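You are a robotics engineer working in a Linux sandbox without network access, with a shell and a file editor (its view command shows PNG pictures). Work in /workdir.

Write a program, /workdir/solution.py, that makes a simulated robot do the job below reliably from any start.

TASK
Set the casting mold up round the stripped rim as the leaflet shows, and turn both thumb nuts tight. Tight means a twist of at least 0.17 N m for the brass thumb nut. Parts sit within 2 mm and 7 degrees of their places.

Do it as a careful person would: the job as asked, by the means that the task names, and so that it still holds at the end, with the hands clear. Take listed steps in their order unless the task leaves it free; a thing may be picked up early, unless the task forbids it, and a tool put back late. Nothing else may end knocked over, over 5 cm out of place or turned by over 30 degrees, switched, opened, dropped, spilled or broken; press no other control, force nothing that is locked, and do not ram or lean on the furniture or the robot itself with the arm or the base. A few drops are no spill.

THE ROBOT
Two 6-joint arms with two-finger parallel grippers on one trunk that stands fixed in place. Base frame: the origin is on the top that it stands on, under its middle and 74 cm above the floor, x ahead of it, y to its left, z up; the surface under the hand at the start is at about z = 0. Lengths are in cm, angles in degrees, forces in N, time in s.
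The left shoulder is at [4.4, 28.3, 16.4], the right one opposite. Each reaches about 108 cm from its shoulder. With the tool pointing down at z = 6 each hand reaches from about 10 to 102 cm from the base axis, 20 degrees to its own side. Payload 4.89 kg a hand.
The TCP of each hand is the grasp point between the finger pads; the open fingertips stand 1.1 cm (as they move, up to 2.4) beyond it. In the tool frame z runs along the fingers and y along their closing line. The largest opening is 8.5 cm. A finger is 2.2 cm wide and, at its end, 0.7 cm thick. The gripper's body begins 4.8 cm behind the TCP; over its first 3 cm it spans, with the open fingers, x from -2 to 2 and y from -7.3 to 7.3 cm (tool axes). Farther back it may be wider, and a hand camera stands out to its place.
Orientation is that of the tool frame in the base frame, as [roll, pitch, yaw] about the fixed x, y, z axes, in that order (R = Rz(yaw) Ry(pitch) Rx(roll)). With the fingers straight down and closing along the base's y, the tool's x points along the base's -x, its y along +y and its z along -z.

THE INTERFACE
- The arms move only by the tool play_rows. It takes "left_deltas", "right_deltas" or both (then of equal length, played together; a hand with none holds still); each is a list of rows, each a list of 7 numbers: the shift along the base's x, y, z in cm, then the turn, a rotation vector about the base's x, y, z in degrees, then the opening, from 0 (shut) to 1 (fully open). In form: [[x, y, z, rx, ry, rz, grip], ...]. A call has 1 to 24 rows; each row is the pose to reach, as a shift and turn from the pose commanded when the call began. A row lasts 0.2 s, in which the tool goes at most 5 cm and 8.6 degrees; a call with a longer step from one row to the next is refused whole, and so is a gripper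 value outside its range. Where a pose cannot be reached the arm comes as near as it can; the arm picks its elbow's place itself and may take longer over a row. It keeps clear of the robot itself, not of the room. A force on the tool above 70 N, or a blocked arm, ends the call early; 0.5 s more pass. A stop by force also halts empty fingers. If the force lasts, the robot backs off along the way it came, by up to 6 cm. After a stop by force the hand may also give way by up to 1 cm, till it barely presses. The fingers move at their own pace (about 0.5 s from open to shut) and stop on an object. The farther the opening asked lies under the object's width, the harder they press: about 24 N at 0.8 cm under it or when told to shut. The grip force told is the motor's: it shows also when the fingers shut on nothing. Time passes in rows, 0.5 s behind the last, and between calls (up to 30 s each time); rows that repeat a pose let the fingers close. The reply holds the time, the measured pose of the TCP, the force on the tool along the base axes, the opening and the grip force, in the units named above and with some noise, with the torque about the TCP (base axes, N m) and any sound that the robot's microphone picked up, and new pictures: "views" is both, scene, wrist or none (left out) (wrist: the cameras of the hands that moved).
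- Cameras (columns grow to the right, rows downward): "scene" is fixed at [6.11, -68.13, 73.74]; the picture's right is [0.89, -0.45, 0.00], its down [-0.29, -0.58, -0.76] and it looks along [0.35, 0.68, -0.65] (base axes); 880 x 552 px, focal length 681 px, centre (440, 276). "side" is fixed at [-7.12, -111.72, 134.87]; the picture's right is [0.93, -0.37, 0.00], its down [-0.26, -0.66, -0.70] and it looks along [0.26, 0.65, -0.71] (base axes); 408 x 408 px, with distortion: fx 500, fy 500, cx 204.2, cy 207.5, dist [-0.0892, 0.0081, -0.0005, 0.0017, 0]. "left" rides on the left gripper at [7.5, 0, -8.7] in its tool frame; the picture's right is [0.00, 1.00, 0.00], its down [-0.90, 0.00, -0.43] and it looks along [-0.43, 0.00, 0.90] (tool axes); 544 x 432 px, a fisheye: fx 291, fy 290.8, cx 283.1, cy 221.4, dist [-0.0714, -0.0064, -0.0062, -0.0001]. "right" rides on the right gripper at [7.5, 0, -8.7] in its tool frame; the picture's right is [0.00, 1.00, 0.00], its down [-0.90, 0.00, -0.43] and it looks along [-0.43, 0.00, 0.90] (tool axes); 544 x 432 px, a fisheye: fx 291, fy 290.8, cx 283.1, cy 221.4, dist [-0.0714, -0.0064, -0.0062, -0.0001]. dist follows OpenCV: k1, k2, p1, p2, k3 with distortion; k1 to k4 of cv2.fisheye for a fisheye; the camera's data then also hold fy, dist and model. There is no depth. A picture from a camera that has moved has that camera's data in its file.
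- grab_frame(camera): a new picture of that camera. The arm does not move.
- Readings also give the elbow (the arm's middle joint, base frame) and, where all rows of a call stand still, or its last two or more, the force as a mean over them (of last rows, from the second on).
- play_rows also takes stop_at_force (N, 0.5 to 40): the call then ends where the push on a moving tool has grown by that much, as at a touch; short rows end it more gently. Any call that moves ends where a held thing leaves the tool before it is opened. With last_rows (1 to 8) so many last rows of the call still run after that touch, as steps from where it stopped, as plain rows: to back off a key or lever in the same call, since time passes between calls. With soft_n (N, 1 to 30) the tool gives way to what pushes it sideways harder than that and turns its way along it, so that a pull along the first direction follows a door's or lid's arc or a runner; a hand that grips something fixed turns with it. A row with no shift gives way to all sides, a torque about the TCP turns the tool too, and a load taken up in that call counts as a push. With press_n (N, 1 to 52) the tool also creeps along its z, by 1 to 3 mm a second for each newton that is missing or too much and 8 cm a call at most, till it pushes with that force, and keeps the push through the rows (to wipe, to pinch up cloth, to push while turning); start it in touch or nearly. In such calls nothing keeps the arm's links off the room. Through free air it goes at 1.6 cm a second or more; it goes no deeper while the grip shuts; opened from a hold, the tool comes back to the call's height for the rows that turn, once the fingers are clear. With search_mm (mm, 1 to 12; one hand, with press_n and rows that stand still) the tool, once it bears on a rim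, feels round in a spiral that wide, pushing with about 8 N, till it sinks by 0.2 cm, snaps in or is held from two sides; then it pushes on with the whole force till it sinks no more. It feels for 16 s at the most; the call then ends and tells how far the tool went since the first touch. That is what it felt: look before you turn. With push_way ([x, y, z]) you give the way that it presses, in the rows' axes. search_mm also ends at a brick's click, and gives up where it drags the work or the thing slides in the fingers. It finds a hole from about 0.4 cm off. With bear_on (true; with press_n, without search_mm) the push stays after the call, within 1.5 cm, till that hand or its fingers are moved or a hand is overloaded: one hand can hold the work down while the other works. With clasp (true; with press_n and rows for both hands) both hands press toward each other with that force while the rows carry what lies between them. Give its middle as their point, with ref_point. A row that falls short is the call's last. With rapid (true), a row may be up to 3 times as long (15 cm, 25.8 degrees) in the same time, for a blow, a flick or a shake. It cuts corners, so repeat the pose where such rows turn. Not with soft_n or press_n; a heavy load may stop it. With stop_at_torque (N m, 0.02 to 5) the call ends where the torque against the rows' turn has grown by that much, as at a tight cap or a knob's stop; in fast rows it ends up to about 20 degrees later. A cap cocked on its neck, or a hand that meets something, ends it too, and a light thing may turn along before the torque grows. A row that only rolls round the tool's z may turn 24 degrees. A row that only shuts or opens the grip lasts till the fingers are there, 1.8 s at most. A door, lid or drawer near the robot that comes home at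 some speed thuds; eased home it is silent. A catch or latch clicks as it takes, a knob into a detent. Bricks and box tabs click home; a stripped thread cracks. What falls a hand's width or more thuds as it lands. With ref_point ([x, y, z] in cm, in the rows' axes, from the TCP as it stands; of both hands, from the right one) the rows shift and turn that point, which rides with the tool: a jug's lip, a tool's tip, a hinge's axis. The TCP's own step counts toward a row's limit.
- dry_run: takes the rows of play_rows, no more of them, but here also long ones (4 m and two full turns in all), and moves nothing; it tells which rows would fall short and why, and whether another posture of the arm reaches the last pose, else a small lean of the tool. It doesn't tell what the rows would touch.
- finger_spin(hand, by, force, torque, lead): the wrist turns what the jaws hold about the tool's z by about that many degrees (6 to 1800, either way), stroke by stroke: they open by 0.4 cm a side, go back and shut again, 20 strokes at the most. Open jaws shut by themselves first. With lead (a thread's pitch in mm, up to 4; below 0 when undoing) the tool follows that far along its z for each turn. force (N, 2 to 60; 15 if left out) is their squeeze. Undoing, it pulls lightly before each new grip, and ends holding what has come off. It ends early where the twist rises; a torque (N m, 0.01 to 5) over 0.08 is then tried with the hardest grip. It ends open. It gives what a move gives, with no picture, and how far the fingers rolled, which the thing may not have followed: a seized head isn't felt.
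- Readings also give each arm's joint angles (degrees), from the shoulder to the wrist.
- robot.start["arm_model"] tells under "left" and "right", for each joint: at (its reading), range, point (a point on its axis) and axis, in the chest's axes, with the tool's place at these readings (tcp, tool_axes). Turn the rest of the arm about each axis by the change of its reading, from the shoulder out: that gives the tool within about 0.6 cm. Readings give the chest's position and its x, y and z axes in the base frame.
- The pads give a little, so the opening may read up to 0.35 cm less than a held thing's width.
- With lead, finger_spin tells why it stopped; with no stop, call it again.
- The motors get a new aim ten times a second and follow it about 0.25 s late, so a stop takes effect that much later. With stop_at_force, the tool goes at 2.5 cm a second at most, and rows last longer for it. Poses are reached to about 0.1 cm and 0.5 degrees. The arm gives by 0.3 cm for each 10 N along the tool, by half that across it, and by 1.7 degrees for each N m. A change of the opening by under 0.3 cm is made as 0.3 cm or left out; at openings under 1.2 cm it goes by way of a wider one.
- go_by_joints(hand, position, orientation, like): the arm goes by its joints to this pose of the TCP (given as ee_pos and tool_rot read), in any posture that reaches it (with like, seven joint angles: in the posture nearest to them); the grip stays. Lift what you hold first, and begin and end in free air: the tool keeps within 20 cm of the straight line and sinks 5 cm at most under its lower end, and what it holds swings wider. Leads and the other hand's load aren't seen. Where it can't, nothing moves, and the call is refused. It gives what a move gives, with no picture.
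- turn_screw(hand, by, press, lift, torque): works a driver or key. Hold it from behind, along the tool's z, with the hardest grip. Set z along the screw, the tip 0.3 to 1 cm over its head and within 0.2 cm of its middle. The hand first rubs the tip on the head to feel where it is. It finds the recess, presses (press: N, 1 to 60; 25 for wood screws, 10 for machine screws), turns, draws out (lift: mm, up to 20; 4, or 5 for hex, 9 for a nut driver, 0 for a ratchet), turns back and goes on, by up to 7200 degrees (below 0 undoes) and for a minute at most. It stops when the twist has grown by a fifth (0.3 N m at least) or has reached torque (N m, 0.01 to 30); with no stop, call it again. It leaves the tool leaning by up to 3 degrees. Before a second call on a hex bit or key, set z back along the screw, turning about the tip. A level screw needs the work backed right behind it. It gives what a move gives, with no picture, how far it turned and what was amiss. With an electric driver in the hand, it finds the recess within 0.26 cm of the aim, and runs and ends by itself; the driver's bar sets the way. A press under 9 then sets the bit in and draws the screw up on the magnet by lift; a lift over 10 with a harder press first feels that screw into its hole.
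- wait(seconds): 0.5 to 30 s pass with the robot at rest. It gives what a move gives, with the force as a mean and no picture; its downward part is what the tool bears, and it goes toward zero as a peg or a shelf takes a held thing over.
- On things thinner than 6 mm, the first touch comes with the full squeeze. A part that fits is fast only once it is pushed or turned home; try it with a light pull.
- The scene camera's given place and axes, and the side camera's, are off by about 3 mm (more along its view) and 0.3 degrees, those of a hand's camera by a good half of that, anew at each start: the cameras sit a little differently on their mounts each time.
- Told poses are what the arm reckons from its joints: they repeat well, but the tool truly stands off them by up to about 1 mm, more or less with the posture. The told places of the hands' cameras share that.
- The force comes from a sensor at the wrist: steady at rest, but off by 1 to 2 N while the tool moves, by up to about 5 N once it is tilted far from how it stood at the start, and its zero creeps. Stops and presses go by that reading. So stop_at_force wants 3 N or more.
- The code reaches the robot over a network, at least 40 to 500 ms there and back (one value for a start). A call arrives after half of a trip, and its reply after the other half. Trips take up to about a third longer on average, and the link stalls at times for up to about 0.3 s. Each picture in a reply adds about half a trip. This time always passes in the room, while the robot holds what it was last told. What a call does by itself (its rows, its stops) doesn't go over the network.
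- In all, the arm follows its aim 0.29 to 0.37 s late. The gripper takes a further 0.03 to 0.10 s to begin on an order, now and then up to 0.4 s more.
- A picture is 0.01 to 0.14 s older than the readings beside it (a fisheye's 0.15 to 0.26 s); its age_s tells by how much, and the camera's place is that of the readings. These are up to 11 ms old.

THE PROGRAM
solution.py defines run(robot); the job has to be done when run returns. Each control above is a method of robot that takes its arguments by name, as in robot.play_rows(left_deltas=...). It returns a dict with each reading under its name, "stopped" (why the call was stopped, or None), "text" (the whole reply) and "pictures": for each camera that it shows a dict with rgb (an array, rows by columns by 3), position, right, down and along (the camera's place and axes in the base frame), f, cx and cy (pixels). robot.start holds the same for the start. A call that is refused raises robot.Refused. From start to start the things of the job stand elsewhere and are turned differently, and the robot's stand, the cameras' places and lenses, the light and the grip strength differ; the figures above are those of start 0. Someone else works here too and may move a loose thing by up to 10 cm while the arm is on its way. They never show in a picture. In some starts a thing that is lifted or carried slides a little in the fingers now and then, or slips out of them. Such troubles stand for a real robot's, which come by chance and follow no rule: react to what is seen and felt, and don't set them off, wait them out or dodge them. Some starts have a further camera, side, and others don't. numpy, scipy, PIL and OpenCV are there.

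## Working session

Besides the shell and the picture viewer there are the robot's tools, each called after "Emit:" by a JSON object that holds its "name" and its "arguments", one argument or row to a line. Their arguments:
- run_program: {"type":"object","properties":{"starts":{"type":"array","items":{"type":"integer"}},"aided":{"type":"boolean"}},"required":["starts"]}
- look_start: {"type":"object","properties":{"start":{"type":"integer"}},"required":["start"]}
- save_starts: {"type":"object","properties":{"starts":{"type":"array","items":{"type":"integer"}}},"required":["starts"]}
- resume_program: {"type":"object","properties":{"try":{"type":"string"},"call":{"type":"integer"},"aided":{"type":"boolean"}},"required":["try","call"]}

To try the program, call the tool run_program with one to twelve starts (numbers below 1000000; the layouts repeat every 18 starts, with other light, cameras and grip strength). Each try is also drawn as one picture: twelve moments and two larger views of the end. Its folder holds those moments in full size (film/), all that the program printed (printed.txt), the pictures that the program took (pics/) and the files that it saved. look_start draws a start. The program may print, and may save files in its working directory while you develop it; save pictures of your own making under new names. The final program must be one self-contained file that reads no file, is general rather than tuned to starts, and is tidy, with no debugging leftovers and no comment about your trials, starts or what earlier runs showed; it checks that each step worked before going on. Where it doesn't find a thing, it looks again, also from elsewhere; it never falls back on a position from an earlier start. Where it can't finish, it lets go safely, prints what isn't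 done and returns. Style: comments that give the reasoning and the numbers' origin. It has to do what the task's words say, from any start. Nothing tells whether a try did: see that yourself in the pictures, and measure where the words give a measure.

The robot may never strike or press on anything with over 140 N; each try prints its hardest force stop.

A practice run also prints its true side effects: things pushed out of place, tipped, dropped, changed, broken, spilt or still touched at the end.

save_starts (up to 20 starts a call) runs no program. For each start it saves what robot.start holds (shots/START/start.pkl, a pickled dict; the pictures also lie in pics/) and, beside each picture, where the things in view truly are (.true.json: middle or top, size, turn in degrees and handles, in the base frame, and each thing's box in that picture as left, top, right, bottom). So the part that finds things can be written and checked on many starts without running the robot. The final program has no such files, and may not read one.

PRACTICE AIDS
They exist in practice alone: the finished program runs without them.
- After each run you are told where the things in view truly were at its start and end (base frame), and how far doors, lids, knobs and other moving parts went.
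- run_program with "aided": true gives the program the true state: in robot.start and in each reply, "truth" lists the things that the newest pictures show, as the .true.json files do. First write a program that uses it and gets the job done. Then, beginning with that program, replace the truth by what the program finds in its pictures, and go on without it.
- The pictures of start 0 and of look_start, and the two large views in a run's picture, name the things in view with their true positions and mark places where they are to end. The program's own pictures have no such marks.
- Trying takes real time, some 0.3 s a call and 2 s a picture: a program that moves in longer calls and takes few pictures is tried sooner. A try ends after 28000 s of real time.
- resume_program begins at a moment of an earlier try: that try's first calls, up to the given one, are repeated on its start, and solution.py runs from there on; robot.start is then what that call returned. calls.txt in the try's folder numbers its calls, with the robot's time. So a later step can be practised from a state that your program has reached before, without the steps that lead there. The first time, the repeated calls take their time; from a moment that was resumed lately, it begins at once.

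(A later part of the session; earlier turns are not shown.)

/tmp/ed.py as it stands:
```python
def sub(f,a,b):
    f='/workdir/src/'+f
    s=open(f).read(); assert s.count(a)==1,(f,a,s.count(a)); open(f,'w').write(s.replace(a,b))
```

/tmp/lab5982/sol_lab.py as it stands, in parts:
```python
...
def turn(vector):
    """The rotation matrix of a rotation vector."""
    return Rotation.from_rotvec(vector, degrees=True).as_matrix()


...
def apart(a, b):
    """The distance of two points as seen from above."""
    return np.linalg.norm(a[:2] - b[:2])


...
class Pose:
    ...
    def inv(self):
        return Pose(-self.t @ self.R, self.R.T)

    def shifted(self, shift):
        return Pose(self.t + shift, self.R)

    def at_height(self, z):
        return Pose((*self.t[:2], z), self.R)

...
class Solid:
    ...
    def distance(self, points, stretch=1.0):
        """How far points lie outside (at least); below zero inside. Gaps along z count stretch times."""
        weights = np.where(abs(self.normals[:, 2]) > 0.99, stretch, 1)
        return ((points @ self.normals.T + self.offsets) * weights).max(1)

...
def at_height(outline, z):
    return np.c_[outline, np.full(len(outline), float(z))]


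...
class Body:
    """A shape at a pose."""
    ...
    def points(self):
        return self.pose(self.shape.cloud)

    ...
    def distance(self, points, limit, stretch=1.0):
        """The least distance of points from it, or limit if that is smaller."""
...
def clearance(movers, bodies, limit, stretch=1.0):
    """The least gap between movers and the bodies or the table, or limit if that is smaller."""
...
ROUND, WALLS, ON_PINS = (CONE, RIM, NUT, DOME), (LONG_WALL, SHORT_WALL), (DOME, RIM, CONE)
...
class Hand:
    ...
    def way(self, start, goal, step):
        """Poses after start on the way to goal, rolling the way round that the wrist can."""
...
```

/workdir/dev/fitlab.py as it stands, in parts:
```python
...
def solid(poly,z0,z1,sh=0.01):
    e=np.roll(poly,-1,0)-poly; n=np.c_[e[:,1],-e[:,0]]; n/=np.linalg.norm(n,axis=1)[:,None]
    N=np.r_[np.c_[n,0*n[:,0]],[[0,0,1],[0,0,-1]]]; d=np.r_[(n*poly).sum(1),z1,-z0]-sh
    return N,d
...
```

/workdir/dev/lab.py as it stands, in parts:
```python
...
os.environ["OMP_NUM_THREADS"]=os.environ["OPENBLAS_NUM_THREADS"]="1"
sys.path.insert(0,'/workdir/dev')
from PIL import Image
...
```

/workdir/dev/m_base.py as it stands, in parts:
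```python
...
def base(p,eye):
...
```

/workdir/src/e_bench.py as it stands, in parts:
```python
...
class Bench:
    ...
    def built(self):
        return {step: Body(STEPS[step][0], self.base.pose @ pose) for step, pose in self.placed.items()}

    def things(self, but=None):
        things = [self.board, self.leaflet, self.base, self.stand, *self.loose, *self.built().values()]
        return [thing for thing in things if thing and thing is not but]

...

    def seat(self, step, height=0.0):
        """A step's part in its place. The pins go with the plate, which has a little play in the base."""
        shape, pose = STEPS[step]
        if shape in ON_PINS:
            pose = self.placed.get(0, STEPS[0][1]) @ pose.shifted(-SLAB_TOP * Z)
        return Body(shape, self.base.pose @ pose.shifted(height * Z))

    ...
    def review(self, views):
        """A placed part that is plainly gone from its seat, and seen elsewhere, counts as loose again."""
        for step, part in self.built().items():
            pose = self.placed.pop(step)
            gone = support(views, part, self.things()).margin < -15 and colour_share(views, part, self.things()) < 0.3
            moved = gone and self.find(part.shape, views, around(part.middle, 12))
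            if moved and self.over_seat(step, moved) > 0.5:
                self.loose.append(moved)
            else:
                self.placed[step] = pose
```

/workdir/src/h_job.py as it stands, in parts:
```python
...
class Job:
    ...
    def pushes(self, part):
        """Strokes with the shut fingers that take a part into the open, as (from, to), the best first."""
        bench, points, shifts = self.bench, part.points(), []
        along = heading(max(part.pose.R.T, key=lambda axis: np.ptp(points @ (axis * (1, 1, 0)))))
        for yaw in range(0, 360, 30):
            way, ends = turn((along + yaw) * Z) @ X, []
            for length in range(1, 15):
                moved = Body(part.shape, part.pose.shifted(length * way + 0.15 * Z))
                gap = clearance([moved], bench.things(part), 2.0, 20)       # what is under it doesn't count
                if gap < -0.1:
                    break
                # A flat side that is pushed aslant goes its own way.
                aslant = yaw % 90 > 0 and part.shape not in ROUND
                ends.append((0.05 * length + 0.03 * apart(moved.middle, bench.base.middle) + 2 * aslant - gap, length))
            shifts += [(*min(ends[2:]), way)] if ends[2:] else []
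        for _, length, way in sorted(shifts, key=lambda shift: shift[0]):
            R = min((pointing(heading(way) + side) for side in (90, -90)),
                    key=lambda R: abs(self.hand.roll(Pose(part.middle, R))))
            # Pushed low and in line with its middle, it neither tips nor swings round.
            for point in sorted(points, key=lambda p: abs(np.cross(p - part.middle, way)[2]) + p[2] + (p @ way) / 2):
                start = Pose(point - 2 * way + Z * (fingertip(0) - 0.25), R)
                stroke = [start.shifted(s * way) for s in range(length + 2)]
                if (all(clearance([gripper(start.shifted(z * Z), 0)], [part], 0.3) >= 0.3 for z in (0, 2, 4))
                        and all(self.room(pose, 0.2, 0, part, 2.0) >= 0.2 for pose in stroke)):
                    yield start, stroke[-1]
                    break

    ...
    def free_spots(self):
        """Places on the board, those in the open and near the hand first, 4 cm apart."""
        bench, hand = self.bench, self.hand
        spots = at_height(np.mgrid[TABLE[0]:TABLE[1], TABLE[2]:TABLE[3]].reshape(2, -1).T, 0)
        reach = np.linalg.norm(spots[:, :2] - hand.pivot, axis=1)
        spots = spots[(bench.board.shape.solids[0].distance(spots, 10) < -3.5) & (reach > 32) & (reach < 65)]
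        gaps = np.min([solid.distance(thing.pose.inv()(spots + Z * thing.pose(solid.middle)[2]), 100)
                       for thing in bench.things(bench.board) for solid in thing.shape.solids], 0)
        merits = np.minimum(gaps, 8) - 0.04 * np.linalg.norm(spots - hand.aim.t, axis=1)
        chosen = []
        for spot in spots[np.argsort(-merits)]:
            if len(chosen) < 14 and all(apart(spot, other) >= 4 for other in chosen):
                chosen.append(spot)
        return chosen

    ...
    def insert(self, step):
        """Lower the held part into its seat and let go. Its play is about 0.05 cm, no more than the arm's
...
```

```bash
cd /workdir; cat src/c_vision.py src/d_finding.py src/g_holds.py
```

```text
# ---------------------------------------------------------------------------
# Measuring: a shape's edges are laid over the pictures and moved till they fit
# ---------------------------------------------------------------------------

class View:
    """One picture of a hand's fisheye camera."""

    def __init__(self, picture, mount, own_hand):
        self.image = np.asarray(picture["rgb"], np.float32)
        axes = np.array([picture["right"], picture["down"], picture["along"]]).T
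        self.told = Pose(picture["position"], Rotation.from_matrix(axes).as_matrix())
        self.pose = self.told @ mount
        self.focal = np.array([picture["f"], picture.get("fy", picture["f"])])
        self.centre = np.array([picture["cx"], picture["cy"]])
        self.bend = np.r_[np.array(picture["dist"])[::-1], 1.0]
        self.own_hand = own_hand

    def project(self, points):
        p = (points - self.pose.t) @ self.pose.R
        off = np.sqrt(p[..., 0] ** 2 + p[..., 1] ** 2) + 1e-9
        theta = np.minimum(np.arctan2(off, p[..., 2]), 1.3)
        return self.centre + self.focal * p[..., :2] * (theta * np.polyval(self.bend, theta ** 2) / off)[..., None]

    def within(self, pixels, border=4):
        """Inside the picture and its round field, which is 282 px in radius."""
        size = np.array(self.image.shape[1::-1])
        return (((pixels > border) & (pixels < size - 1 - border)).all(-1)
                & (np.linalg.norm(pixels - self.centre, axis=-1) < 276 - border))

    def sees(self, points, bodies=()):
        seen = self.within(self.project(points))
        sight = points - self.pose.t
        for body in (self.own_hand, *bodies):
            seen[seen] = body.entry(self.pose.t, unit(sight[seen])) > np.linalg.norm(sight[seen], axis=1)
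        return seen

    def rays(self, pixels):
        slope = (pixels - self.centre) / self.focal
        angles = np.linspace(0, 1.3, 50)
        theta = np.interp(np.linalg.norm(slope, axis=-1), angles * np.polyval(self.bend, angles ** 2), angles)
        return np.c_[unit(slope) * np.sin(theta)[:, None], np.cos(theta)] @ self.pose.R.T

    def sample(self, pixels):
        pixels = pixels.astype(np.float32)
        return cv2.remap(self.image, pixels[..., 0], pixels[..., 1], cv2.INTER_LINEAR,
                         borderMode=cv2.BORDER_REPLICATE)

    def edges(self, body, others=()):
        """The body's edge points in sight: where they are, their pixels and the normals there."""
        points, tangents = body.shape.edges(body.pose.inv()(self.pose.t))
        points, tangents = body.pose(points), tangents @ body.pose.R.T
        seen = self.sees(points, (body, *others))
        points, tangents = points[seen], tangents[seen]
        pixels = self.project(points)
        along = self.project(points + 0.01 * tangents) - pixels
        # An edge that points at the camera has no length in the picture.
        full = 0.01 * self.focal[0] / np.linalg.norm(points - self.pose.t, axis=1)
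        keep = np.linalg.norm(along, axis=1) > 0.2 * full
        return points[keep], pixels[keep], unit(along[keep])[:, ::-1] * (-1, 1)

    def nearest_edge(self, pixels, normals, reach):
        """Along each normal, the offset (px) and the steepness of the likeliest change in colour."""
        steps = np.arange(-reach - 1.5, reach + 1.51, 0.25)
        line = pixels[:, None] + steps[:, None] * normals[:, None]
        aside = 0.7 * normals[:, None, ::-1] * (-1, 1)
        profile = (self.sample(line - aside) + self.sample(line) + self.sample(line + aside)) / 3
        slope = 4 * np.linalg.norm(ndimage.gaussian_filter1d(profile, 2.5, axis=1, order=1), axis=2)
        mid = slope[:, 6:-6]
        peaks = (mid >= slope[:, 5:-7]) & (mid >= slope[:, 7:-5])
        merit = np.sqrt(mid) * peaks * np.exp(-0.5 * (steps[6:-6] / (0.9 * reach)) ** 2)
        best, rows = merit.argmax(1) + 6, np.arange(len(pixels))
        a, b, c = (slope[rows, best + k] for k in (-1, 0, 1))
        offset = steps[best] + 0.25 * np.clip(0.5 * (a - c) / np.minimum(a - 2 * b + c, -1e-6), -1, 1)
        return offset, b * peaks.any(1)


def crowded(pixels, normals):
    """Edges with a parallel one under 2.5 px away: blur runs the two together."""
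    gap = pixels[:, None] - pixels
    across = np.abs((gap * normals[:, None]).sum(2))
    close = ((gap ** 2).sum(2) < 20) & (np.abs(normals @ normals.T) > 0.95)
    return (close & (across > 0.8) & (across < 2.5)).any(1)


# How far each of a pose's six numbers (shift, then turn) is expected to be off before a fit.
FIXED = np.full(6, 1e-4)
ARM = np.full(6, 0.03)      # a camera's place, from one posture of the arm to the next
MOUNT = np.full(6, 0.2)     # a camera on its mount, as the robot's description gives it

# How far (px) each round of a fit looks for edges: from a guess good to 0.15 cm, to 0.4 cm and to 0.8 cm.
FINE, COARSE, WIDE = (3, 2, 1.5), (6, 4, 3, 2, 1.5, 1.5), (12, 10, 8, 6, 4, 3, 2, 1.5, 1.5)


class Support(typing.NamedTuple):
    """Of a body's edge points in sight, so many lie within 0.8 px of an edge in the pictures."""
    good: int
    seen: int

    @property
    def share(self):
        """0.6 to 0.95 for a thing in its true place, under 0.45 by chance."""
        return self.good / (self.seen + 5)

    @property
    def margin(self):
        """To compare poses that differ in a few edges only: a hidden edge counts neither for nor against."""
        return self.good - 0.4 * self.seen


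def support(views, body, others=()):
    good = seen = 0
    for view in views:
        _, pixels, normals = view.edges(body, others)
        if len(pixels):
            offset, steepness = view.nearest_edge(pixels, normals, 1.5)
            good, seen = good + ((np.abs(offset) < 0.8) & (steepness > 2.5)).sum(), seen + len(pixels)
    return Support(good, seen)


def fit(views, bodies, slack, others=(), reaches=COARSE, axes=np.eye(3), view_slack=FIXED, mount_slack=FIXED):
    """Move the bodies, each as far as its slack along these axes allows, till edges and pictures agree.

    The views may give a little too. Returns what all of them gave alike: the error of the camera's mount.
    """
    body_starts, view_starts = [Body(b.shape, b.pose) for b in bodies], [v.pose for v in views]
    spread = np.concatenate([*slack, *[view_slack] * len(views), mount_slack])
    steps = np.zeros((len(bodies) + len(views) + 1, 6))
    for reach in reaches:
        rows, misses, weights = [np.zeros((0, steps.size))], [[]], [[]]
        for (k, view), (j, body) in itertools.product(enumerate(views), enumerate(bodies)):
            points, pixels, normals = view.edges(body, [b for b in (*bodies, *others) if b is not body])
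            if len(points) < 3:
                continue
            offset, steepness = view.nearest_edge(pixels, normals, reach)
            pull = ((view.project(points[:, None] + 0.01 * np.eye(3)) - pixels[:, None]) * normals[:, None]).sum(2) * 100
            row = np.zeros((len(points), len(steps), 6))
            row[:, j] = np.c_[pull @ axes, np.radians(np.cross(points - body.middle, pull)) @ axes]
            row[:, -1] = row[:, len(bodies) + k] = -np.c_[
                pull @ view.pose.R, np.radians(np.cross(points - view.pose.t, pull)) @ view.pose.R]
            rows.append(row.reshape(len(points), -1))
            misses.append(offset)
            # Grain makes slopes of up to about 2 levels a pixel.
            weights.append(np.clip((steepness - 2) / 6, 0, 1) * np.where(crowded(pixels, normals), 0.2, 1))
        rows, misses, weights = np.vstack(rows), np.concatenate(misses), np.concatenate(weights)
        change = np.zeros(steps.size)
        for _ in range(6):
            # Neighbouring points err together, so each counts as good to 0.7 px only; far ones fade out.
            w = weights / (1 + ((misses - rows @ change) / (0.35 * reach)) ** 2) ** 2 / 0.7 ** 2
            change = np.linalg.solve(rows.T @ (rows * w[:, None]) + np.diag(spread ** -2.0),
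                                     rows.T @ (w * misses) - steps.ravel() / spread ** 2)
        steps += change.reshape(steps.shape)
        for body, start, step in zip(bodies, body_starts, steps):
            body.pose = start.pose.turned(turn(axes @ step[3:]), start.middle).shifted(axes @ step[:3])
        for view, start, step in zip(views, view_starts, steps[len(bodies):] + steps[-1]):
            view.pose = start @ Pose(step[:3], turn(step[3:]))
    return Pose(steps[-1, :3], turn(steps[-1, 3:]))


# ---------------------------------------------------------------------------
# Finding: several pictures are merged into a view from above, and searched
# for each thing's colour within its outline
# ---------------------------------------------------------------------------

def colours(rgb):
    """Brightness, blue over red, and green over both. As logarithms, the last two hardly mind shade."""
    r, g, b = np.moveaxis(np.log(rgb + 8), -1, 0)
    return np.stack([(r + g + b) / 3, b - r, g - (r + b) / 2], -1)


# The lowest and the highest colour of each thing, from deep shade to glare.
YELLOW = (3.6, -2.6, 0.17), (5.6, -0.4, 1.2)
WHITE = (4.7, -0.15, -0.04), (5.6, 0.15, 0.05)
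BLUE = (3.0, 0.3, -0.06), (5.4, 1.4, 0.12)
COLOURS = {
    BASE: WHITE, LEAFLET: WHITE, DOME: YELLOW, NUT: YELLOW,
    **dict.fromkeys(WALLS, ((4.2, -0.2, -0.04), (5.6, 0.16, 0.05))),
    PLATE: ((3.2, -0.4, 0.22), (5.5, 0.2, 0.8)),
    CONE: ((3.0, -2.4, -1.0), (5.5, -0.25, -0.13)),
    RIM: ((4.0, -0.6, 0.02), (5.6, -0.05, 0.16)),
    FRAME: ((3.0, -0.15, -0.04), (4.7, 0.2, 0.05)),
    STAND: ((3.4, -0.9, -0.02), (5.1, -0.25, 0.12)),
}
COLOUR_NOISE = np.array([0.2, 0.08, 0.04])


def likeness(colour, limits):
    beyond = np.maximum(np.maximum(limits[0] - colour, colour - limits[1]), 0) / COLOUR_NOISE
    return np.exp(-0.5 * (beyond ** 2).sum(-1)).astype(np.float32)


def colour_share(views, part, others):
    """How much of what is seen of a part has its colour."""
    points, found = part.pose(part.shape.skin[0]), [np.zeros(2)]
    for view in views:
        seen = view.sees(points, (part, *others))
        found.append(likeness(colours(view.sample(view.project(points[None]))[0]), COLOURS[part.shape])[seen])
    return np.concatenate(found).mean()


class TopView:
    """An area at one height, as the median of the pictures: what is higher or lower, and glare, fade out."""

    def __init__(self, views, area, height, cell):
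        self.cell, self.height = cell, height
        self.grid = np.stack(np.meshgrid(np.arange(*area[:2], cell), np.arange(*area[2:], cell), [height]), -1)[:, :, 0]
        sparse = self.grid[::4, ::4]
        layers = []
        for view in views:
            seen = ndimage.binary_erosion(view.sees(sparse.reshape(-1, 3)).reshape(sparse.shape[:2]), border_value=1)
            seen = np.kron(seen, np.ones((4, 4), bool))[:len(self.grid), :self.grid.shape[1]]
            layers.append(np.where(seen[..., None], colours(view.sample(view.project(self.grid))), np.inf))
        layers = np.sort(layers, 0)
        count = np.isfinite(layers).sum(0, keepdims=True)
        median = sum(np.take_along_axis(layers, k, 0)[0] for k in ((count - 1) // 2, count // 2)) / 2
        self.seen = count[0, ..., 0] > 0
        self.colour = median[tuple(ndimage.distance_transform_edt(~self.seen, return_indices=True)[1])]
        # Edges as vectors of the doubled angle, so that it doesn't matter which side is the lighter.
        scaled = self.colour / COLOUR_NOISE
        gy, gx = (ndimage.gaussian_filter(scaled, (1.2, 1.2, 0), order=o) for o in ((1, 0, 0), (0, 1, 0)))
        power = (gx ** 2 + gy ** 2).sum(-1) + 0.25 ** 2
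        self.edges = [(e.sum(-1) / power * self.seen).astype(np.float32) for e in (gx ** 2 - gy ** 2, 2 * gx * gy)]

    def merit(self, shape, yaw, colour):
        """At every place, how well the shape's outline, turned by yaw, lies on edges and holds its colour."""
        outlines = [turn(yaw * Z)[:2, :2] @ outline.T / self.cell for outline in shape.face]
        half = int(np.abs(outlines[0]).max()) + 2
        inside, *edges = np.zeros((3, 2 * half + 1, 2 * half + 1), np.float32)
        cv2.fillPoly(inside, [(16 * (o.T + half)).astype(np.int32) for o in outlines], 1.0, shift=4)
        for outline in outlines:
            for a, b in zip(outline.T, np.roll(outline.T, 1, 0)):
                columns, rows = np.rint(np.linspace(a, b, int(np.linalg.norm(b - a)) + 2) + half).astype(int).T
                across = 2 * np.radians(heading(b - a) + 90)
                edges[0][rows, columns], edges[1][rows, columns] = np.cos(across), np.sin(across)
        total = lambda image, kernel: cv2.filter2D(image, -1, kernel, borderType=cv2.BORDER_CONSTANT)
        return (np.maximum(sum(map(total, self.edges, edges)) / np.hypot(*edges).sum(), 0)
                * total(colour, inside / inside.sum()))

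    def matches(self, shape, yaws):
        """The likeliest poses of a shape, the best first."""
        colour = likeness(self.colour, COLOURS[shape]) * self.seen
        merits = np.array([self.merit(shape, yaw, colour) for yaw in yaws])
        merit = merits.max(0)
        peaks = (merit == ndimage.maximum_filter(merit, int(min(shape.size[:2]) / self.cell) | 1)) & (merit > 0.05)
        return [level(*self.grid[i, j, :2], self.height - shape.face_height, yaws[merits[:, i, j].argmax()])
                for i, j in sorted(zip(*peaks.nonzero()), key=lambda at: -merit[at])]

    def board(self):
        """The blue board that the kit lies on, as far as it is in view."""
        blue = ndimage.binary_opening(likeness(self.colour, BLUE) * self.seen > 0.5, iterations=3)
        labels = ndimage.label(blue)[0]
        points = self.grid[labels == np.bincount(labels.ravel(), blue.ravel()).argmax()][:, :2]
        return block(cv2.boxPoints(cv2.minAreaRect(points.astype(np.float32))), -1, BOARD_THICK, 0.5)


class Silhouettes:
    """Finds a part however it lies: it must cover its colour in all pictures at once.

    Each pixel votes for (1) or against (-1). It abstains where a known thing
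    hides the point in question, or could have that colour itself.
    """

    def __init__(self, views, shape, things):
        self.shape, self.layers = shape, []
        for view in views:
            height, width = view.image.shape[:2]
            pixels = np.mgrid[:height:2, :width:2][::-1].reshape(2, -1).T + 0.5
            full = lambda values: np.kron(values.reshape(height // 2, -1), np.ones((2, 2), values.dtype))
            rays, alike = view.rays(pixels), likeness(colours(view.image), COLOURS[shape])
            # Stretches of the colour that are wider than the part can look are table or mat.
            across = int(min(1.3 * np.median(shape.size) * view.focal[0] / (view.pose.t[2] - 4), 200)) | 1
            explained = cv2.morphologyEx(alike, cv2.MORPH_OPEN, np.ones((across, across), np.uint8)) > 0.3
            ranges = np.where(view.within(pixels), np.abs(view.pose.t[2] / rays[:, 2]), 0)
            for thing in (view.own_hand, *things):
                entry = thing.entry(view.pose.t, rays)
                shown = full(entry < ranges)
                ranges = np.minimum(ranges, entry)
                if shown.any() and (thing.shape is LEAFLET or alike[shown].mean() > 0.25):
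                    explained |= shown
            votes = np.minimum(2 * alike - 1, ~ndimage.maximum_filter(explained, 7))
            self.layers.append((view, votes, ndimage.minimum_filter(full(ranges), 3)))

    @staticmethod
    def votes(layers, points):
        """Each view's votes on points, and the lines of sight from these to it."""
        for view, votes, ranges in layers:
            pixels = np.clip(np.rint(view.project(points)), 0, np.array(votes.shape[::-1]) - 1).astype(int)
            at, sight = (pixels[..., 1], pixels[..., 0]), view.pose.t - points
            distance = np.sqrt(np.einsum("...i,...i", sight, sight))
            yield votes[at] * (distance < ranges[at] + 0.4), sight, distance

    def tally(self, layers, middles, turns):
        """For poses given by middle and rotation, the votes within the outline, each by its size in the picture."""
        points, facing = self.shape.skin
        points = middles[:, None] + (points - self.shape.middle) @ turns.swapaxes(1, 2)
        facing = facing @ turns.swapaxes(1, 2)
        return sum((vote * np.maximum(np.einsum("...i,...i", facing, sight), 0) / distance ** 3).sum(1)
                   for vote, sight, distance in self.votes(layers, points))

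    def blobs(self, area):
        """Clusters of points in the area that the pictures vote for, the weightiest first."""
        step = 0.4 if self.shape in ROUND else 0.5
        grid = np.moveaxis(np.mgrid[area[0]:area[1]:step, area[2]:area[3]:step, 0.4:9:step], 0, -1)
        votes = np.array([vote for vote, _, _ in self.votes(self.layers, grid)], np.float32)
        weight = votes.sum(0) / ((votes != 0).sum(0) + 1)
        labels, count = ndimage.label(weight > 0.4, np.ones((3, 3, 3)))
        order = np.argsort(-ndimage.sum(weight - 0.3, labels, np.arange(count) + 1))
        return [grid[labels == label + 1] for label in order[:4]]

    def poses(self, blob):
        """Throw the part onto a blob in many ways, and let the best of them climb. Returns those that end apart."""
        shape, rng = self.shape, np.random.default_rng(0)
        shown = np.argsort([-vote.sum() for vote, _, _ in self.votes(self.layers, blob)])
        layers = [self.layers[k] for k in shown[:4]]
        rests = Rotation.from_matrix([swing(up, Z) for up in KINDS[shape].ups])
        spins = Rotation.from_euler("z", rng.uniform(0, 7, (1200, 1))) * rests[rng.integers(len(rests), size=1200)]
        turns = np.vstack([spins.as_matrix(), Rotation.random(1200, random_state=0).as_matrix()])
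        spots = rng.choice(shape.skin[0], len(turns)) - shape.middle
        middles = rng.choice(blob, len(turns)) - np.einsum("nij,nj->ni", turns, spots)
        best = np.argsort(-self.tally(layers, middles, turns))[:16]
        middles, turns = middles[best], turns[best]
        # A step turns the part's far ends about as far as it shifts them.
        levers = np.sqrt(shape.size @ shape.size - shape.size ** 2) / 2
        for size in np.geomspace(0.3 * levers.max(), 0.06, 24):
            steps = rng.normal(0, size, (24, len(best), 6)) * (rng.random((24, len(best), 6)) < 0.5)
            steps[0] = 0
            middles = middles + steps[..., :3]
            turns = turns @ Rotation.from_rotvec(steps[..., 3:].reshape(-1, 3) / levers).as_matrix().reshape(24, -1, 3, 3)
            totals = self.tally(layers, middles.reshape(-1, 3), turns.reshape(-1, 3, 3)).reshape(24, -1)
            fittest = totals.argmax(0), np.arange(len(best))
            middles, turns, totals = middles[fittest], turns[fittest], totals[fittest]
        found = []
        for k in np.argsort(-totals):
            part = Body(shape, Pose(middles[k] - turns[k] @ shape.middle, turns[k]))
            if totals[k] > 0.7 * totals.max() and all(unlike(part, other) > 0.3 for other in found):
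                found.append(part)
        return found[:5]


def unlike(a, b):
    """How far one part sticks out of another."""
    points = b.pose.inv()(a.points())
    return np.min([solid.distance(points) for solid in b.shape.solids], 0).max()


# ---------------------------------------------------------------------------
# Ways to hold a part
# ---------------------------------------------------------------------------

# How far the hand may lean. With the camera on the lower side, that comes near the table sooner.
LEAN, LEAN_ON_CAMERA = 56, 46


class Hold(typing.NamedTuple):
    drawback: float
    tool: Pose
    width: float
    part: Body          # the part, or a twin of it
    up: np.ndarray      # what of it is to point up when it is put down; None if it goes into the mold


def opening_for(width, spare=1.0):
    # On their way to an opening under 1.2 the fingers first go wider.
    return float(np.clip(width + spare, 1.3, FULL_OPEN))


def may_lean(R, up):
    return angle(R[:, 2], -up) < LEAN and angle(R[:, 0], up) < 90 + LEAN_ON_CAMERA


def building_holds(part):
    """The holds with which a part goes into the mold."""
    kind = KINDS[part.shape]
    part = min(twins(part), key=lambda twin: round(twin.pose.tilt))
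    # A small part on the table beside the board is taken higher up, where the fingers clear the board.
    tips = [(kind.tip + higher, higher / 2) for higher in (0, 0.45)[:1 + (part.shape in ROUND)]]
    reach = fingertip(kind.width - 0.15)
    holds = [Hold(drawback, part.pose @ Pose(Z * (tip + reach), pointing(yaw)), kind.width, part, None)
             for tip, drawback in tips for yaw in kind.yaws]
    return [hold for hold in holds if may_lean(hold.tool.R, Z)]


def turning_holds(part, up):
    """The holds with which a part can be taken as it lies, and put down with its direction up pointing up.

    For a quarter turn the hand leans one way to take it and the other way to put it down.
    """
    holds = []
    for twin, (centre, half, axis) in itertools.product(twins(part), KINDS[part.shape].handles):
        later, closing = twin.pose.R @ up, twin.pose.R[:, axis]
        if abs(closing @ later) > 0.1:
            continue
        spans = [np.linspace(-h, h, min(int(h / 0.04), 18) + 1) if k != axis else [0] for k, h in enumerate(half)]
        patch = twin.pose(centre + np.array(list(itertools.product(*spans))))
        for lean in (-55, -45, *range(-40, 41, 10), 45, 55):
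            fingers = turn(lean * closing) @ unit(np.cross(closing, np.cross(closing, later)))
            ways = [np.c_[np.cross(y, fingers), y, fingers] for y in (closing, -closing)]
            ways = [R for R in ways if may_lean(R, Z) and may_lean(R, later)]
            for drawback, tip in pad_places(twin, patch, half[axis], ways[0], later) if ways else ():
                drawback += (abs(lean) + angle(fingers, -Z)) / 300
                width = 2 * half[axis]
                holds += [Hold(drawback, Pose(tip - fingers * fingertip(width - 0.15), R), width, twin, up) for R in ways]
    return sorted(holds, key=lambda hold: hold.drawback)


def pad_places(part, patch, half_width, R, later):
    """Good places for the middle of the fingertips on a patch of the part, each with its drawback.

    The pads should cover much of the patch, near the part's middle. Their corners have to stay 0.12 over
    what it lies on. Where they reach under what will be its underside, it falls that much when let go.
    """
    flat = (patch - patch[0]) @ R
    low, high = flat.min(0), flat.max(0)
    x, z = (grid.ravel() for grid in np.meshgrid(np.linspace(low[0] - 0.9, high[0] + 0.9, 37),
                                                 np.arange(low[2], min(high[2] + 1.2, low[2] + 3.4), 0.06)))
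    tips = patch[0] + x[:, None] * R[:, 0] + z[:, None] * R[:, 2]
    over = lambda up: tips @ up - np.abs(up @ R[:, :2]) @ (1.1, half_width + 1.0) - (part.points() @ up).min() - 0.12
    covered = (np.abs(flat[:, 0] - x[:, None]) < 1.05) & (flat[:, 2] < z[:, None] - 0.03)
    weights = covered / (covered.sum(1, keepdims=True) + 1e-9)
    # The length of an even spread of points is the root of 12 times their variance.
    length = np.sqrt(12 * np.abs(weights @ flat ** 2 - (weights @ flat) ** 2).sum(1))
    fall = np.maximum(-over(later), 0)
    drawbacks = (1.5 * fall - np.minimum(length, 1.2) + 0.08 * np.linalg.norm(weights @ patch - part.middle, axis=1)
                 + 0.1 * np.maximum(0.3 - over(Z), 0))
    best = {}
    for k in sorted(np.flatnonzero((over(Z) > 0) & (length > 0.3) & (fall < 0.45)), key=lambda k: drawbacks[k]):
        best.setdefault((round(x[k] / 1.5), round(z[k] / 0.5)), (drawbacks[k], tips[k]))
    return list(best.values())


def ways_on(part):
    """Lists of holds, from those that take the part straight to the mold to those that only move it elsewhere."""
    yield building_holds(part)
    for up in KINDS[part.shape].ups:
        yield turning_holds(part, up)
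```

```bash
cd /workdir; cat src/z_debug.py; cat dev/l46.py; cat dev/l45.py; cat dev/ed.py; cat dev/sum.sh
```

```text
import os, pickle, time, warnings; warnings.simplefilter('ignore', UserWarning)  # DEBUG
LOG = {"n": 0, "calls": 0, "t0": time.process_time(), "last": ""}  # DEBUG
CONFIG = {}  # DEBUG
def log(*a): print(*a, flush=True, file=open("log.txt", "a") if CONFIG.get("file") else None)  # DEBUG
def log_call(hand, control, arguments, reply):  # DEBUG
    if control == "dry_run":  # DEBUG
        if "fall short" in reply["text"]: print("   dry", hand.name, np.round(list(arguments.values())[0][-1], 0), reply["text"][:200].replace("\n", " "), file=open("trace.txt", "a"))  # DEBUG
        return  # DEBUG
    LOG["calls"] += 1; LOG["clock"] = reply["clock"]; LOG["last"] = " ".join(arguments)  # DEBUG
    with open("trace.txt", "a") as f: print(LOG["calls"], reply["clock"], hand.name, control, {k: (len(v) if "deltas" in k else v) for k, v in arguments.items()}, show(hand.pose), hand.width, hand.read("contact_force"), [l[:300] for l in reply["text"].split("\n") if not l.startswith(("left_", "right_", "left j", "right j", "chest", "truth", "clock"))], file=f)  # DEBUG
def log_view(hand, view):  # DEBUG
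    LOG["n"] += 1; view.number = LOG["n"]; m = hand.mount or Pose()  # DEBUG
    pickle.dump(dict(rgb=view.image.astype(np.uint8), told=(view.told.t, view.told.R), mount=(m.t, m.R), hand=hand.name, grippers=[(hand.width, hand.pose.t, hand.pose.R)], truth=hand.readings.get("truth"), focal=view.focal, centre=view.centre, bend=view.bend, clock=LOG["clock"]), open("v%03d.pkl" % LOG["n"], "wb"))  # DEBUG
def show(p):  # DEBUG
    return "(%.2f %.2f %.2f | %.1f %.1f %.1f)" % (*p.t, *Rotation.from_matrix(p.R).as_euler("xyz", degrees=True))  # DEBUG
SHAPES = {k: v for k, v in dict(globals()).items() if isinstance(v, Shape)}  # DEBUG
def shape_name(s): return next((k for k, v in SHAPES.items() if v is s), None)  # DEBUG
def log_bench(b):  # DEBUG
    log("bench base", show(b.base.pose), "stand", b.stand and show(b.stand.pose), "leaflet", b.leaflet and show(b.leaflet.pose), "board x %.1f" % b.board.points()[:, 0].min())  # DEBUG
    log("  ", "; ".join("%s %.1f %.1f" % (shape_name(p.shape), *p.middle[:2]) + (" t%.0f" % p.pose.tilt) * bool(p.pose.tilt > 5) for p in b.loose))  # DEBUG
    if CONFIG.get("survey only"): raise Stop  # DEBUG
GUESSES = []  # DEBUG
def log_guess(part, *a): GUESSES.append((*a, part))  # DEBUG
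def log_fits(shape, views, fits):  # DEBUG
    if len(views) < 5 and not CONFIG.get("quiet"):  # DEBUG
        best = sorted(GUESSES, key=lambda g: -g[0])[:1]  # DEBUG
        log("  find", views[0].number, shape_name(shape), "guesses", len(GUESSES), ["%.2f/%.2f%s t%.0f" % (f.merit, f.share, "free" * (f.slack is FREE), f.part.pose.tilt) for f in sorted(fits, key=lambda f: -f.merit)[:3]] or ["none: %.2f %.2f col %.2f bad %d flat %d" % g[:5] for g in best])  # DEBUG
    if not CONFIG.get("keep"): GUESSES.clear()  # DEBUG
def dump_state(job):  # DEBUG
    b = job.bench; P = lambda p: p and (p.t, p.R); B = lambda x: x and (shape_name(x.shape), P(x.pose))  # DEBUG
    return dict(hand=job.hand.name, hands={h.name: (P(h.mount), P(h.aim), h.opening) for h in (job.hand, job.idle)}, board=b.board and b.board.shape.solids[0].points[:8], leaflet=B(b.leaflet), base=B(b.base), stand=B(b.stand), loose=[B(x) for x in b.loose], placed={k: P(p) for k, p in b.placed.items()}, load=B(job.load), view=LOG["n"], twisted=job.twisted, stale=b.stale, calls=LOG["calls"])  # DEBUG
def load_bench(b, d):  # DEBUG
    B = lambda x: x and Body(SHAPES[x[0]], Pose(*x[1]))  # DEBUG
    b.board = block(d["board"][:4, :2], -1, BOARD_THICK, 0.5); ends = b.board.points()[:, 1]; b.stale = d.get("stale", False)  # DEBUG
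    b.sides = [block(rectangle(10, 80, end, end + way * 40), 0, 15, 5.0) for end, way in ((ends.max() + 2, 1), (ends.min() - 1, -1))]  # DEBUG
    b.leaflet, b.base, b.stand, b.loose = B(d["leaflet"]), B(d["base"]), B(d["stand"]), [B(x) for x in d["loose"]]  # DEBUG
    b.placed = {k: Pose(*p) for k, p in d["placed"].items()} if isinstance(d["placed"], dict) else {k: Pose(*p) for k, (s, p) in enumerate(d["placed"])}  # DEBUG
def load_state(job, d):  # DEBUG
    if job.hand.name != d["hand"]: job.hand, job.idle = job.idle, job.hand  # DEBUG
    for h in (job.hand, job.idle):  # DEBUG
        m, a, h.opening = d["hands"][h.name]; h.mount, h.aim = m and Pose(*m), Pose(*a)  # DEBUG
    load_bench(job.bench, d); job.twisted = d.get("twisted", {})  # DEBUG
    if d["load"]: job.bench.loose.append(Body(SHAPES[d["load"][0]], job.hand.pose @ Pose(*d["load"][1])))  # DEBUG
def log_step(job, step, what):  # DEBUG
    if step >= CONFIG.get("last", 99) or LOG.get("clock", 0) > CONFIG.get("limit", 2600): raise Stop  # DEBUG
    log("==", step, what, "clock", LOG.get("clock"), "view", LOG["n"], "cpu %.0f" % (time.process_time() - LOG["t0"]))  # DEBUG
    pickle.dump(dump_state(job), open("state_%03d.pkl" % LOG["n"], "wb"))  # DEBUG
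def log_start(job):  # DEBUG
    if CONFIG.get("state"): load_state(job, pickle.load(open(CONFIG["state"], "rb")))  # DEBUG
    start = int("".join(c for c in os.getcwd().split("start")[-1] if c.isdigit()) or 0)  # DEBUG
    if start in CONFIG.get("twist", {}): globals()["TWIST"] = CONFIG["twist"][start]  # DEBUG
    drops = list(CONFIG.get("drops", {}).get(start, ())); rng = np.random.default_rng(start); line_up = job.line_up  # DEBUG
    def dropping(step, yaw):  # DEBUG
        if step not in drops: return line_up(step, yaw)  # DEBUG
        drops.remove(step); hand = job.hand; grip = hand.opening  # DEBUG
        a, b, c = job.route(job.tool_at(step, yaw).shifted(Z * (KINDS[job.load.shape].entry + 1.2))); hand.move(a)  # DEBUG
        poses = hand.way(a, b, 4.2)[:22]; cut = int(rng.uniform(*CONFIG.get("cut", (0.3, 1.0))) * len(poses)); rows = hand.rows((poses + poses[-1:] * 2)[:cut + 3])  # DEBUG
        for r in rows[hand.name + "_deltas"][cut:]: r[6] = min(1, (job.hold.width + 0.8) / FULL_OPEN)  # DEBUG
        hand.call("play_rows", **rows); hand.aim = hand.pose; log("  INJECTED DROP at", show(hand.pose)); job.hold = job.hold._replace(width=-5)  # DEBUG
        raise Trouble("dropped on purpose")  # DEBUG
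    job.line_up = dropping  # DEBUG
def log_end(job):  # DEBUG
    hand = job.hand  # DEBUG
    for step in (10, 11) if CONFIG.get("undo") and len(job.bench.placed) == 12 else ():  # DEBUG
        at = job.bench.seat(step).pose.t + Z * (0.45 + fingertip(2.4)); grasp = Pose(at, pointing(hand.bearing(at))); hand.opening = 3.4  # DEBUG
        hand.move(*job.route(grasp.shifted(2.5 * Z)), settle=1); hand.feel((grasp, 0.3))  # DEBUG
        def torque(): return np.array([hand.call("wait", seconds=0.5) and hand.read("ft_torque")[2] for _ in range(5)])  # DEBUG
        zero = torque(); log("UNDO zero", zero.round(3)); zero = zero.mean(); hand.set_opening(0)  # DEBUG
        def state():  # DEBUG
            hand.move(hand.aim, settle=1, picture=True); t = hand.readings.get("truth") or []  # DEBUG
            nut = min((x for x in t if "nut" in x["name"]), key=lambda x: apart(np.array(x["centre"]), at), default={}); base = next((x for x in t if "mold base" in x["name"]), {})  # DEBUG
            T = torque(); return "%.1f: T%.3f+-%.3f nut %s base %s" % (wrap(yaw_and_lean(hand.pose.R)[0] - yaw_and_lean(grasp.R)[0]), T.mean() - zero, T.std(), nut.get("yaw"), base.get("yaw"))  # DEBUG
        log("UNDO", step, "force", hand.read("grip_force"), state())  # DEBUG
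        for a in CONFIG["undo"][step - 10]:  # DEBUG
            hand.move(grasp.turned(turn(a * Z), at)); log("UNDO   ", a, state())  # DEBUG
        hand.set_opening(3.6); hand.move(hand.aim.shifted(4 * Z))  # DEBUG
def log_flip(shape, ways, merits):  # DEBUG
    if CONFIG.get("flips"): log("    flip", shape_name(shape), [(int(w.pose.tilt), round(float(w.points()[:, 2].min()), 2), round(float(m), 1)) for w, m in zip(ways, merits)])  # DEBUG
def log_walls(shares):  # DEBUG
    if CONFIG.get("walls"): print("%.2f/%.2f" % tuple(shares), end=" ")  # DEBUG
class Stop(Exception): pass  # DEBUG
whole_run = run  # DEBUG
def run(robot):  # DEBUG
    CONFIG["file"] = 1; globals()["print"] = lambda *a, _p=print, **k: (_p(*a, **k), k or log(*a))  # DEBUG
    try: whole_run(robot)  # DEBUG
    except Stop: print("STOPPED BY DEBUG LIMIT")  # DEBUG
from l45 import *
for n in (86,89,95,140):
    f='../runs/021_start28/state_%03d.pkl'%n
    if not os.path.exists(f): continue
    rob=Mock(); job=rob.job=Job(rob); b=job.bench; load_bench(b,pickle.load(open(f,'rb')))
    part=next(p for p in b.loose if p.shape is LONG_WALL); job.hand.aim=Pose((40,10,16),pointing(0)); t0=time.time()
    print(n,part.middle.round(1),show(part.pose),[(a.t.round(1),round(heading(e.t-a.t)),np.linalg.norm(e.t-a.t).round()) for a,e in itertools.islice(job.pushes(part),2)],time.time()-t0)
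# planner stress test: flat parts leaning on the mold, any part lying near it
from lab import *
import time
start=pickle.load(open('../shots/5/start.pkl','rb'))
class Mock:
    Refused=KeyError
    def __init__(s): s.start=dict(start); s.n=0; s.width=0
    def dry_run(s,**k): s.n+=1; return {'text':'ok'}
    def play_rows(s,**k):
        name='left' if 'left_deltas' in k else 'right'; rows=k[name+'_deltas']; h=s.job.hand
        r=rows[-1]; p=Pose(h.aim.t+r[:3],turn(r[3:6])@h.aim.R)
        w=r[6]*FULL_OPEN; w=max(w,s.width) if s.width else w
        return {name+'_ee_pos':p.t,name+'_tool_rot':Rotation.from_matrix(p.R).as_euler('xyz',degrees=True),name+'_width':w,'stopped':None,'text':'','clock':0}
CONFIG['quiet']=1; S.log=lambda *a:0; S.log_call=lambda *a:0
def states(run):
    out={}
    for f in sorted(glob.glob('/workdir/runs/%s/state_*.pkl'%run)):
        d=pickle.load(open(f,'rb'))
        if d['base']: out.setdefault(len(d['placed']),d)
    return out
def gap(part,things): return clearance([part],things,0.3)
def leaning(shape,things,rng,base):
    for _ in range(200):
        # an edge on the board, the part upright on it, then let it fall about that edge
        R0=turn(rng.uniform(0,360)*Z)@[turn(90*X),turn(-90*X),turn(90*Y),turn(-90*Y)][rng.choice(4,p=[.35,.35,.15,.15])]
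        if shape in WALLS: R0=turn(rng.uniform(0,360)*Z)@[np.eye(3),turn(90*Y)][rng.choice(2,p=[.7,.3])]
        at=base.middle*(1,1,0)+np.array([rng.uniform(-11,11),rng.uniform(-14,14),0])
        part=resting(shape,R0,at,BOARD_THICK+0.02)
        if gap(part,things)<0.015: continue
        n=R0[:,1 if shape in WALLS else 2]*rng.choice((-1,1)); axis=np.cross(Z,n); pts=part.points(); low=pts[pts[:,2]<pts[:,2].min()+.01]; pivot=low[np.argmax(low@n)]
        for a in range(2,88,2):
            p=Body(shape,part.pose.turned(turn(a*axis),pivot))
            if gap(p,things)<0.0:
                if a>15: return Body(shape,part.pose.turned(turn((a-1)*axis),pivot))
                break
def lying(shape,things,rng,b):
    for _ in range(200):
        ups=KINDS[shape].ups; up=ups[rng.integers(len(ups))]
        if shape in WALLS: up=Y
        if shape in (PLATE,FRAME): up=Z*rng.choice((-1,1))
        R=turn(rng.uniform(0,360)*Z)@swing(up,Z); at=b.base.middle*(1,1,0)+np.array([rng.uniform(-11,8),rng.uniform(-13,13),0])
        part=resting(shape,R,at,max(b.floors(at))+0.02)
        if len(b.floors(at))==1 and gap(part,things)>0.0 and clearance([part],b.things(b.board),1.5,50)<1.5: return part
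if __name__=='__main__':
  mode=sys.argv[1]; rng=np.random.default_rng(1); sts=states('019_start0')
  for step in map(int,sys.argv[2].split(',')):
    res=[]
    for k in range(int(sys.argv[3])):
        rob=Mock(); job=rob.job=Job(rob); b=job.bench; load_bench(b,sts[step]); shape=STEPS[step][0]
        b.loose.remove(next(p for p in b.loose if p.shape is shape))
        job.hand.aim=Pose((32,0,16),pointing(0)); job.hand.opening=FULL_OPEN; job.change_hands=lambda:0
        part=leaning(shape,b.things(),rng,b.base) if mode=='lean' else lying(shape,b.things(),rng,b)
        if not part: continue
        b.loose.append(part); first=part; chain=''
        for _ in range(5):
            try:
                choice=job.choose_hold(part)
                if not choice:
                    t0=time.time(); ps=list(itertools.islice(job.pushes(part),1))
                    if not ps: raise Trouble('123456789stuck')
                    a,e=ps[0]; print('   nudge',part.middle.round(1),show(part.pose),'from',a.t.round(1),'heading %.0f length %.0f'%(heading(e.t-a.t),np.linalg.norm(e.t-a.t)),'t %.1f'%(time.time()-t0)); chain+='N'; break
                hold,opening=choice
                if hold.up is None: chain+='B'; break
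                chain+=str([tuple(u) for u in KINDS[shape].ups].index(tuple(hold.up)))
                rob.width=hold.width; job.pick(part,hold,opening); job.put_down(hold.up); rob.width=0; part=b.loose[-1]; part.pose=part.pose.shifted(0.3*Z)
            except Trouble as e: chain+='!'+str(e)[9:14]; break
        res.append(chain)
        if chain[-1] not in 'BN': print('   fail',chain,first.middle.round(1),show(first.pose),flush=True)
    print(step,KINDS[shape].name,mode,collections.Counter(res).most_common(),flush=True)
def sub(f,a,b):
    f='/workdir/src/'+f
    s=open(f).read(); assert s.count(a)==1,(f,a,s.count(a)); open(f,'w').write(s.replace(a,b))
#!/bin/bash
# compact log of a run: troubles, searches, put-downs, poor fits
for d in /workdir/runs/$1_start*; do echo "--- $(basename $d)"; python3 - $d <<'P'
import sys,re
out=[]
for l in open(sys.argv[1]+('/log.txt' if __import__('os').path.exists(sys.argv[1]+'/log.txt') else '/printed.txt')):
    l=l.rstrip()
    if l.startswith('=='): out.append('\n'+' '.join(l.split()[1:3])[:9]+'@'+l.split('view ')[1].split()[0]+':')
    elif l.startswith('  find'):
        m=re.search(r"guesses (\d+) \['([^']*)'",l); out.append(' F%s[%s]'%(m.group(1),m.group(2)) if m else l)
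    elif l.startswith('  base'):
        if float(l.split()[-1])<0.55: out.append(' BASE'+l.split()[-1])
    elif l.startswith('  part'):
        if 'inf' not in l: out.append(' over'+l.split()[-1])
        else: out.append(' at(%s)'%' '.join('%.1f'%float(x) for x in l.split('(')[1].split()[:3]))
    elif l.startswith('  grip'): out.append(' %s w%s'%(l.split()[1][0].upper(),l.split('width ')[1].split()[1])+('' if l.endswith('None') else ' up'+l.split('up ')[1].replace(' ','')))
    elif l.startswith('  in hand'): out.append(' hand'+re.sub(r' +',' ',l[l.index('['):l.index(']')+1]))
    elif l.startswith('  down'): out.append(' short'+l.split('short ')[1].split()[0])
    elif l.startswith('  search'): out.append(' SEARCH'+re.sub(r' +',' ',l[8:]))
    elif l.startswith('  spin'): out.append(' spin'+l.split()[1]+('T' if 'torque' in l else ''))
    elif l.startswith('  put down'): out.append(' put(%s)'%' '.join(l.split('(')[1].split()[:2]))
    elif l.startswith('  touched'): out.append(' touch'+l.split()[2])
    elif l.startswith('bench'): out.append(' SURVEY')
    elif l.startswith('   '): pass
    elif l.startswith('mount'): out.append(' mount'+l.split()[-1])
    else: out.append(' <<%s>>'%l.strip()[:110])
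txt=''.join(out).split('\n'); res=[]
for t in txt:
    if res and t.split('@')[0]==res[-1].split('@')[0] and '<<' not in res[-1]: res[-1]+=' |'+t.split(':',1)[1]
    else: res.append(t)
print('\n'.join(r for r in res if r and (len(sys.argv)>2 or True)))
P
done
```

```bash
cd /workdir; cp -r src /workdir/dev/src_bak_0150; cat > /tmp/e1.py <<'EOF'
import sys; sys.path.insert(0,'/workdir/dev')
from ed import sub
sub('e_bench.py','''    def seat(self, step, height=0.0):''','''    def gaps(self, points, but=None):
        """For each point, about how far the nearest thing on the board is, as seen from above."""
        return np.min([solid.distance(thing.pose.inv()(at_height(points[:, :2], thing.pose(solid.middle)[2])), 100)
                       for thing in self.things(but) if thing is not self.board for solid in thing.shape.solids], 0)

    def seat(self, step, height=0.0):''')
sub('h_job.py','''        gaps = np.min([solid.distance(thing.pose.inv()(spots + Z * thing.pose(solid.middle)[2]), 100)
                       for thing in bench.things(bench.board) for solid in thing.shape.solids], 0)
        merits = np.minimum(gaps, 8) - 0.04 * np.linalg.norm(spots - hand.aim.t, axis=1)
''','''        merits = np.minimum(bench.gaps(spots), 8) - 0.04 * np.linalg.norm(spots - hand.aim.t, axis=1)
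''')
sub('h_job.py','''            way, ends = turn((along + yaw) * Z) @ X, []
            for length in range(1, 15):
                moved = Body(part.shape, part.pose.shifted(length * way + 0.15 * Z))
                gap = clearance([moved], bench.things(part), 2.0, 20)       # what is under it doesn't count
                if gap < -0.1:
                    break
                # A flat side that is pushed aslant goes its own way.
                aslant = yaw % 90 > 0 and part.shape not in ROUND
                ends.append((0.05 * length + 0.03 * apart(moved.middle, bench.base.middle) + 2 * aslant - gap, length))
''','''            way, ends = turn((along + yaw) * Z) @ X, []
            # A flat side that is pushed aslant goes its own way.
            aslant = yaw % 90 > 0 and part.shape not in ROUND
            for length in range(1, 15):
                moved = Body(part.shape, part.pose.shifted(length * way + 0.15 * Z))
                if clearance([moved], bench.things(part), 0, 20) < -0.1:
                    break
                # A finger needs 2 cm beside the part.
                free = np.minimum(bench.gaps(moved.points(), part), 2).mean()
                ends.append((0.02 * length + 0.01 * apart(moved.middle, bench.base.middle) + aslant - free, length))
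''')
sub('e_bench.py','''        """A placed part that is plainly gone from its seat, and seen elsewhere, counts as loose again."""
        for step, part in self.built().items():
            pose = self.placed.pop(step)
''','''        """The pins are short, so a touch can knock a part off them.
        One that is plainly gone from its seat, and seen elsewhere, counts as loose again."""
        for step, part in self.built().items():
            if part.shape not in ON_PINS:
                continue
            pose = self.placed.pop(step)
''')
EOF
python3 /tmp/e1.py; ./build.sh dev; cd dev; python3 l46.py; python3 l45.py lean 7,9 6;
```

```text
1912 solution.py
89 [31.7 -2.1  1.5] (29.61 -2.07 0.80 | 71.5 0.0 89.6) [(array([31.7, -8.9,  3.4]), 90, np.float64(13.0)), (array([31.8,  4.8,  3.4]), -90, np.float64(15.0))] 0.6415097713470459
95 [30.9 -3.1  0.9] (33.07 -3.10 0.87 | -90.0 0.0 89.9) [(array([ 30.9, -10. ,   3.3]), 90, np.float64(14.0)), (array([30.9,  3.7,  3.2]), -90, np.float64(14.0))] 0.6650490760803223
140 [30.6 -6.2  0.9] (32.83 -6.18 0.87 | -90.0 -0.0 90.1) [(array([30.6,  0.7,  3.3]), -90, np.float64(10.0)), (array([ 30.6, -13. ,   3.2]), 90, np.float64(15.0))] 0.6388988494873047
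   nudge [50.4  9.3  2.4] (48.91 8.96 0.80 | 45.0 0.0 100.9) from [51.2 16.1  5.8] heading -109 length 4 t 0.6
   nudge [50.3 -3.2  2.3] (48.69 -3.52 0.81 | 49.0 0.0 99.7) from [ 50.1 -10.2   3.5] heading 100 length 4 t 0.3
   nudge [31.1  6.7  1.7] (29.20 6.01 0.85 | -67.0 0.0 -71.1) from [35.1  7.7  4.5] heading -161 length 4 t 0.1
   nudge [ 38.1 -18.6   1.6] (36.14 -17.88 0.86 | -71.0 0.0 -111.1) from [ 41.9 -12.8   4.5] heading -111 length 4 t 0.2
7 long wall lean [('N', 4), ('B', 1), ('210B', 1)]
9 frame lean [('0B', 5), ('B', 1)]
```

```bash
cd /workdir; grep -h "finger_spin" runs/022_*/trace.txt | cut -c1-520 | head -24
```

```text
(no output)
```

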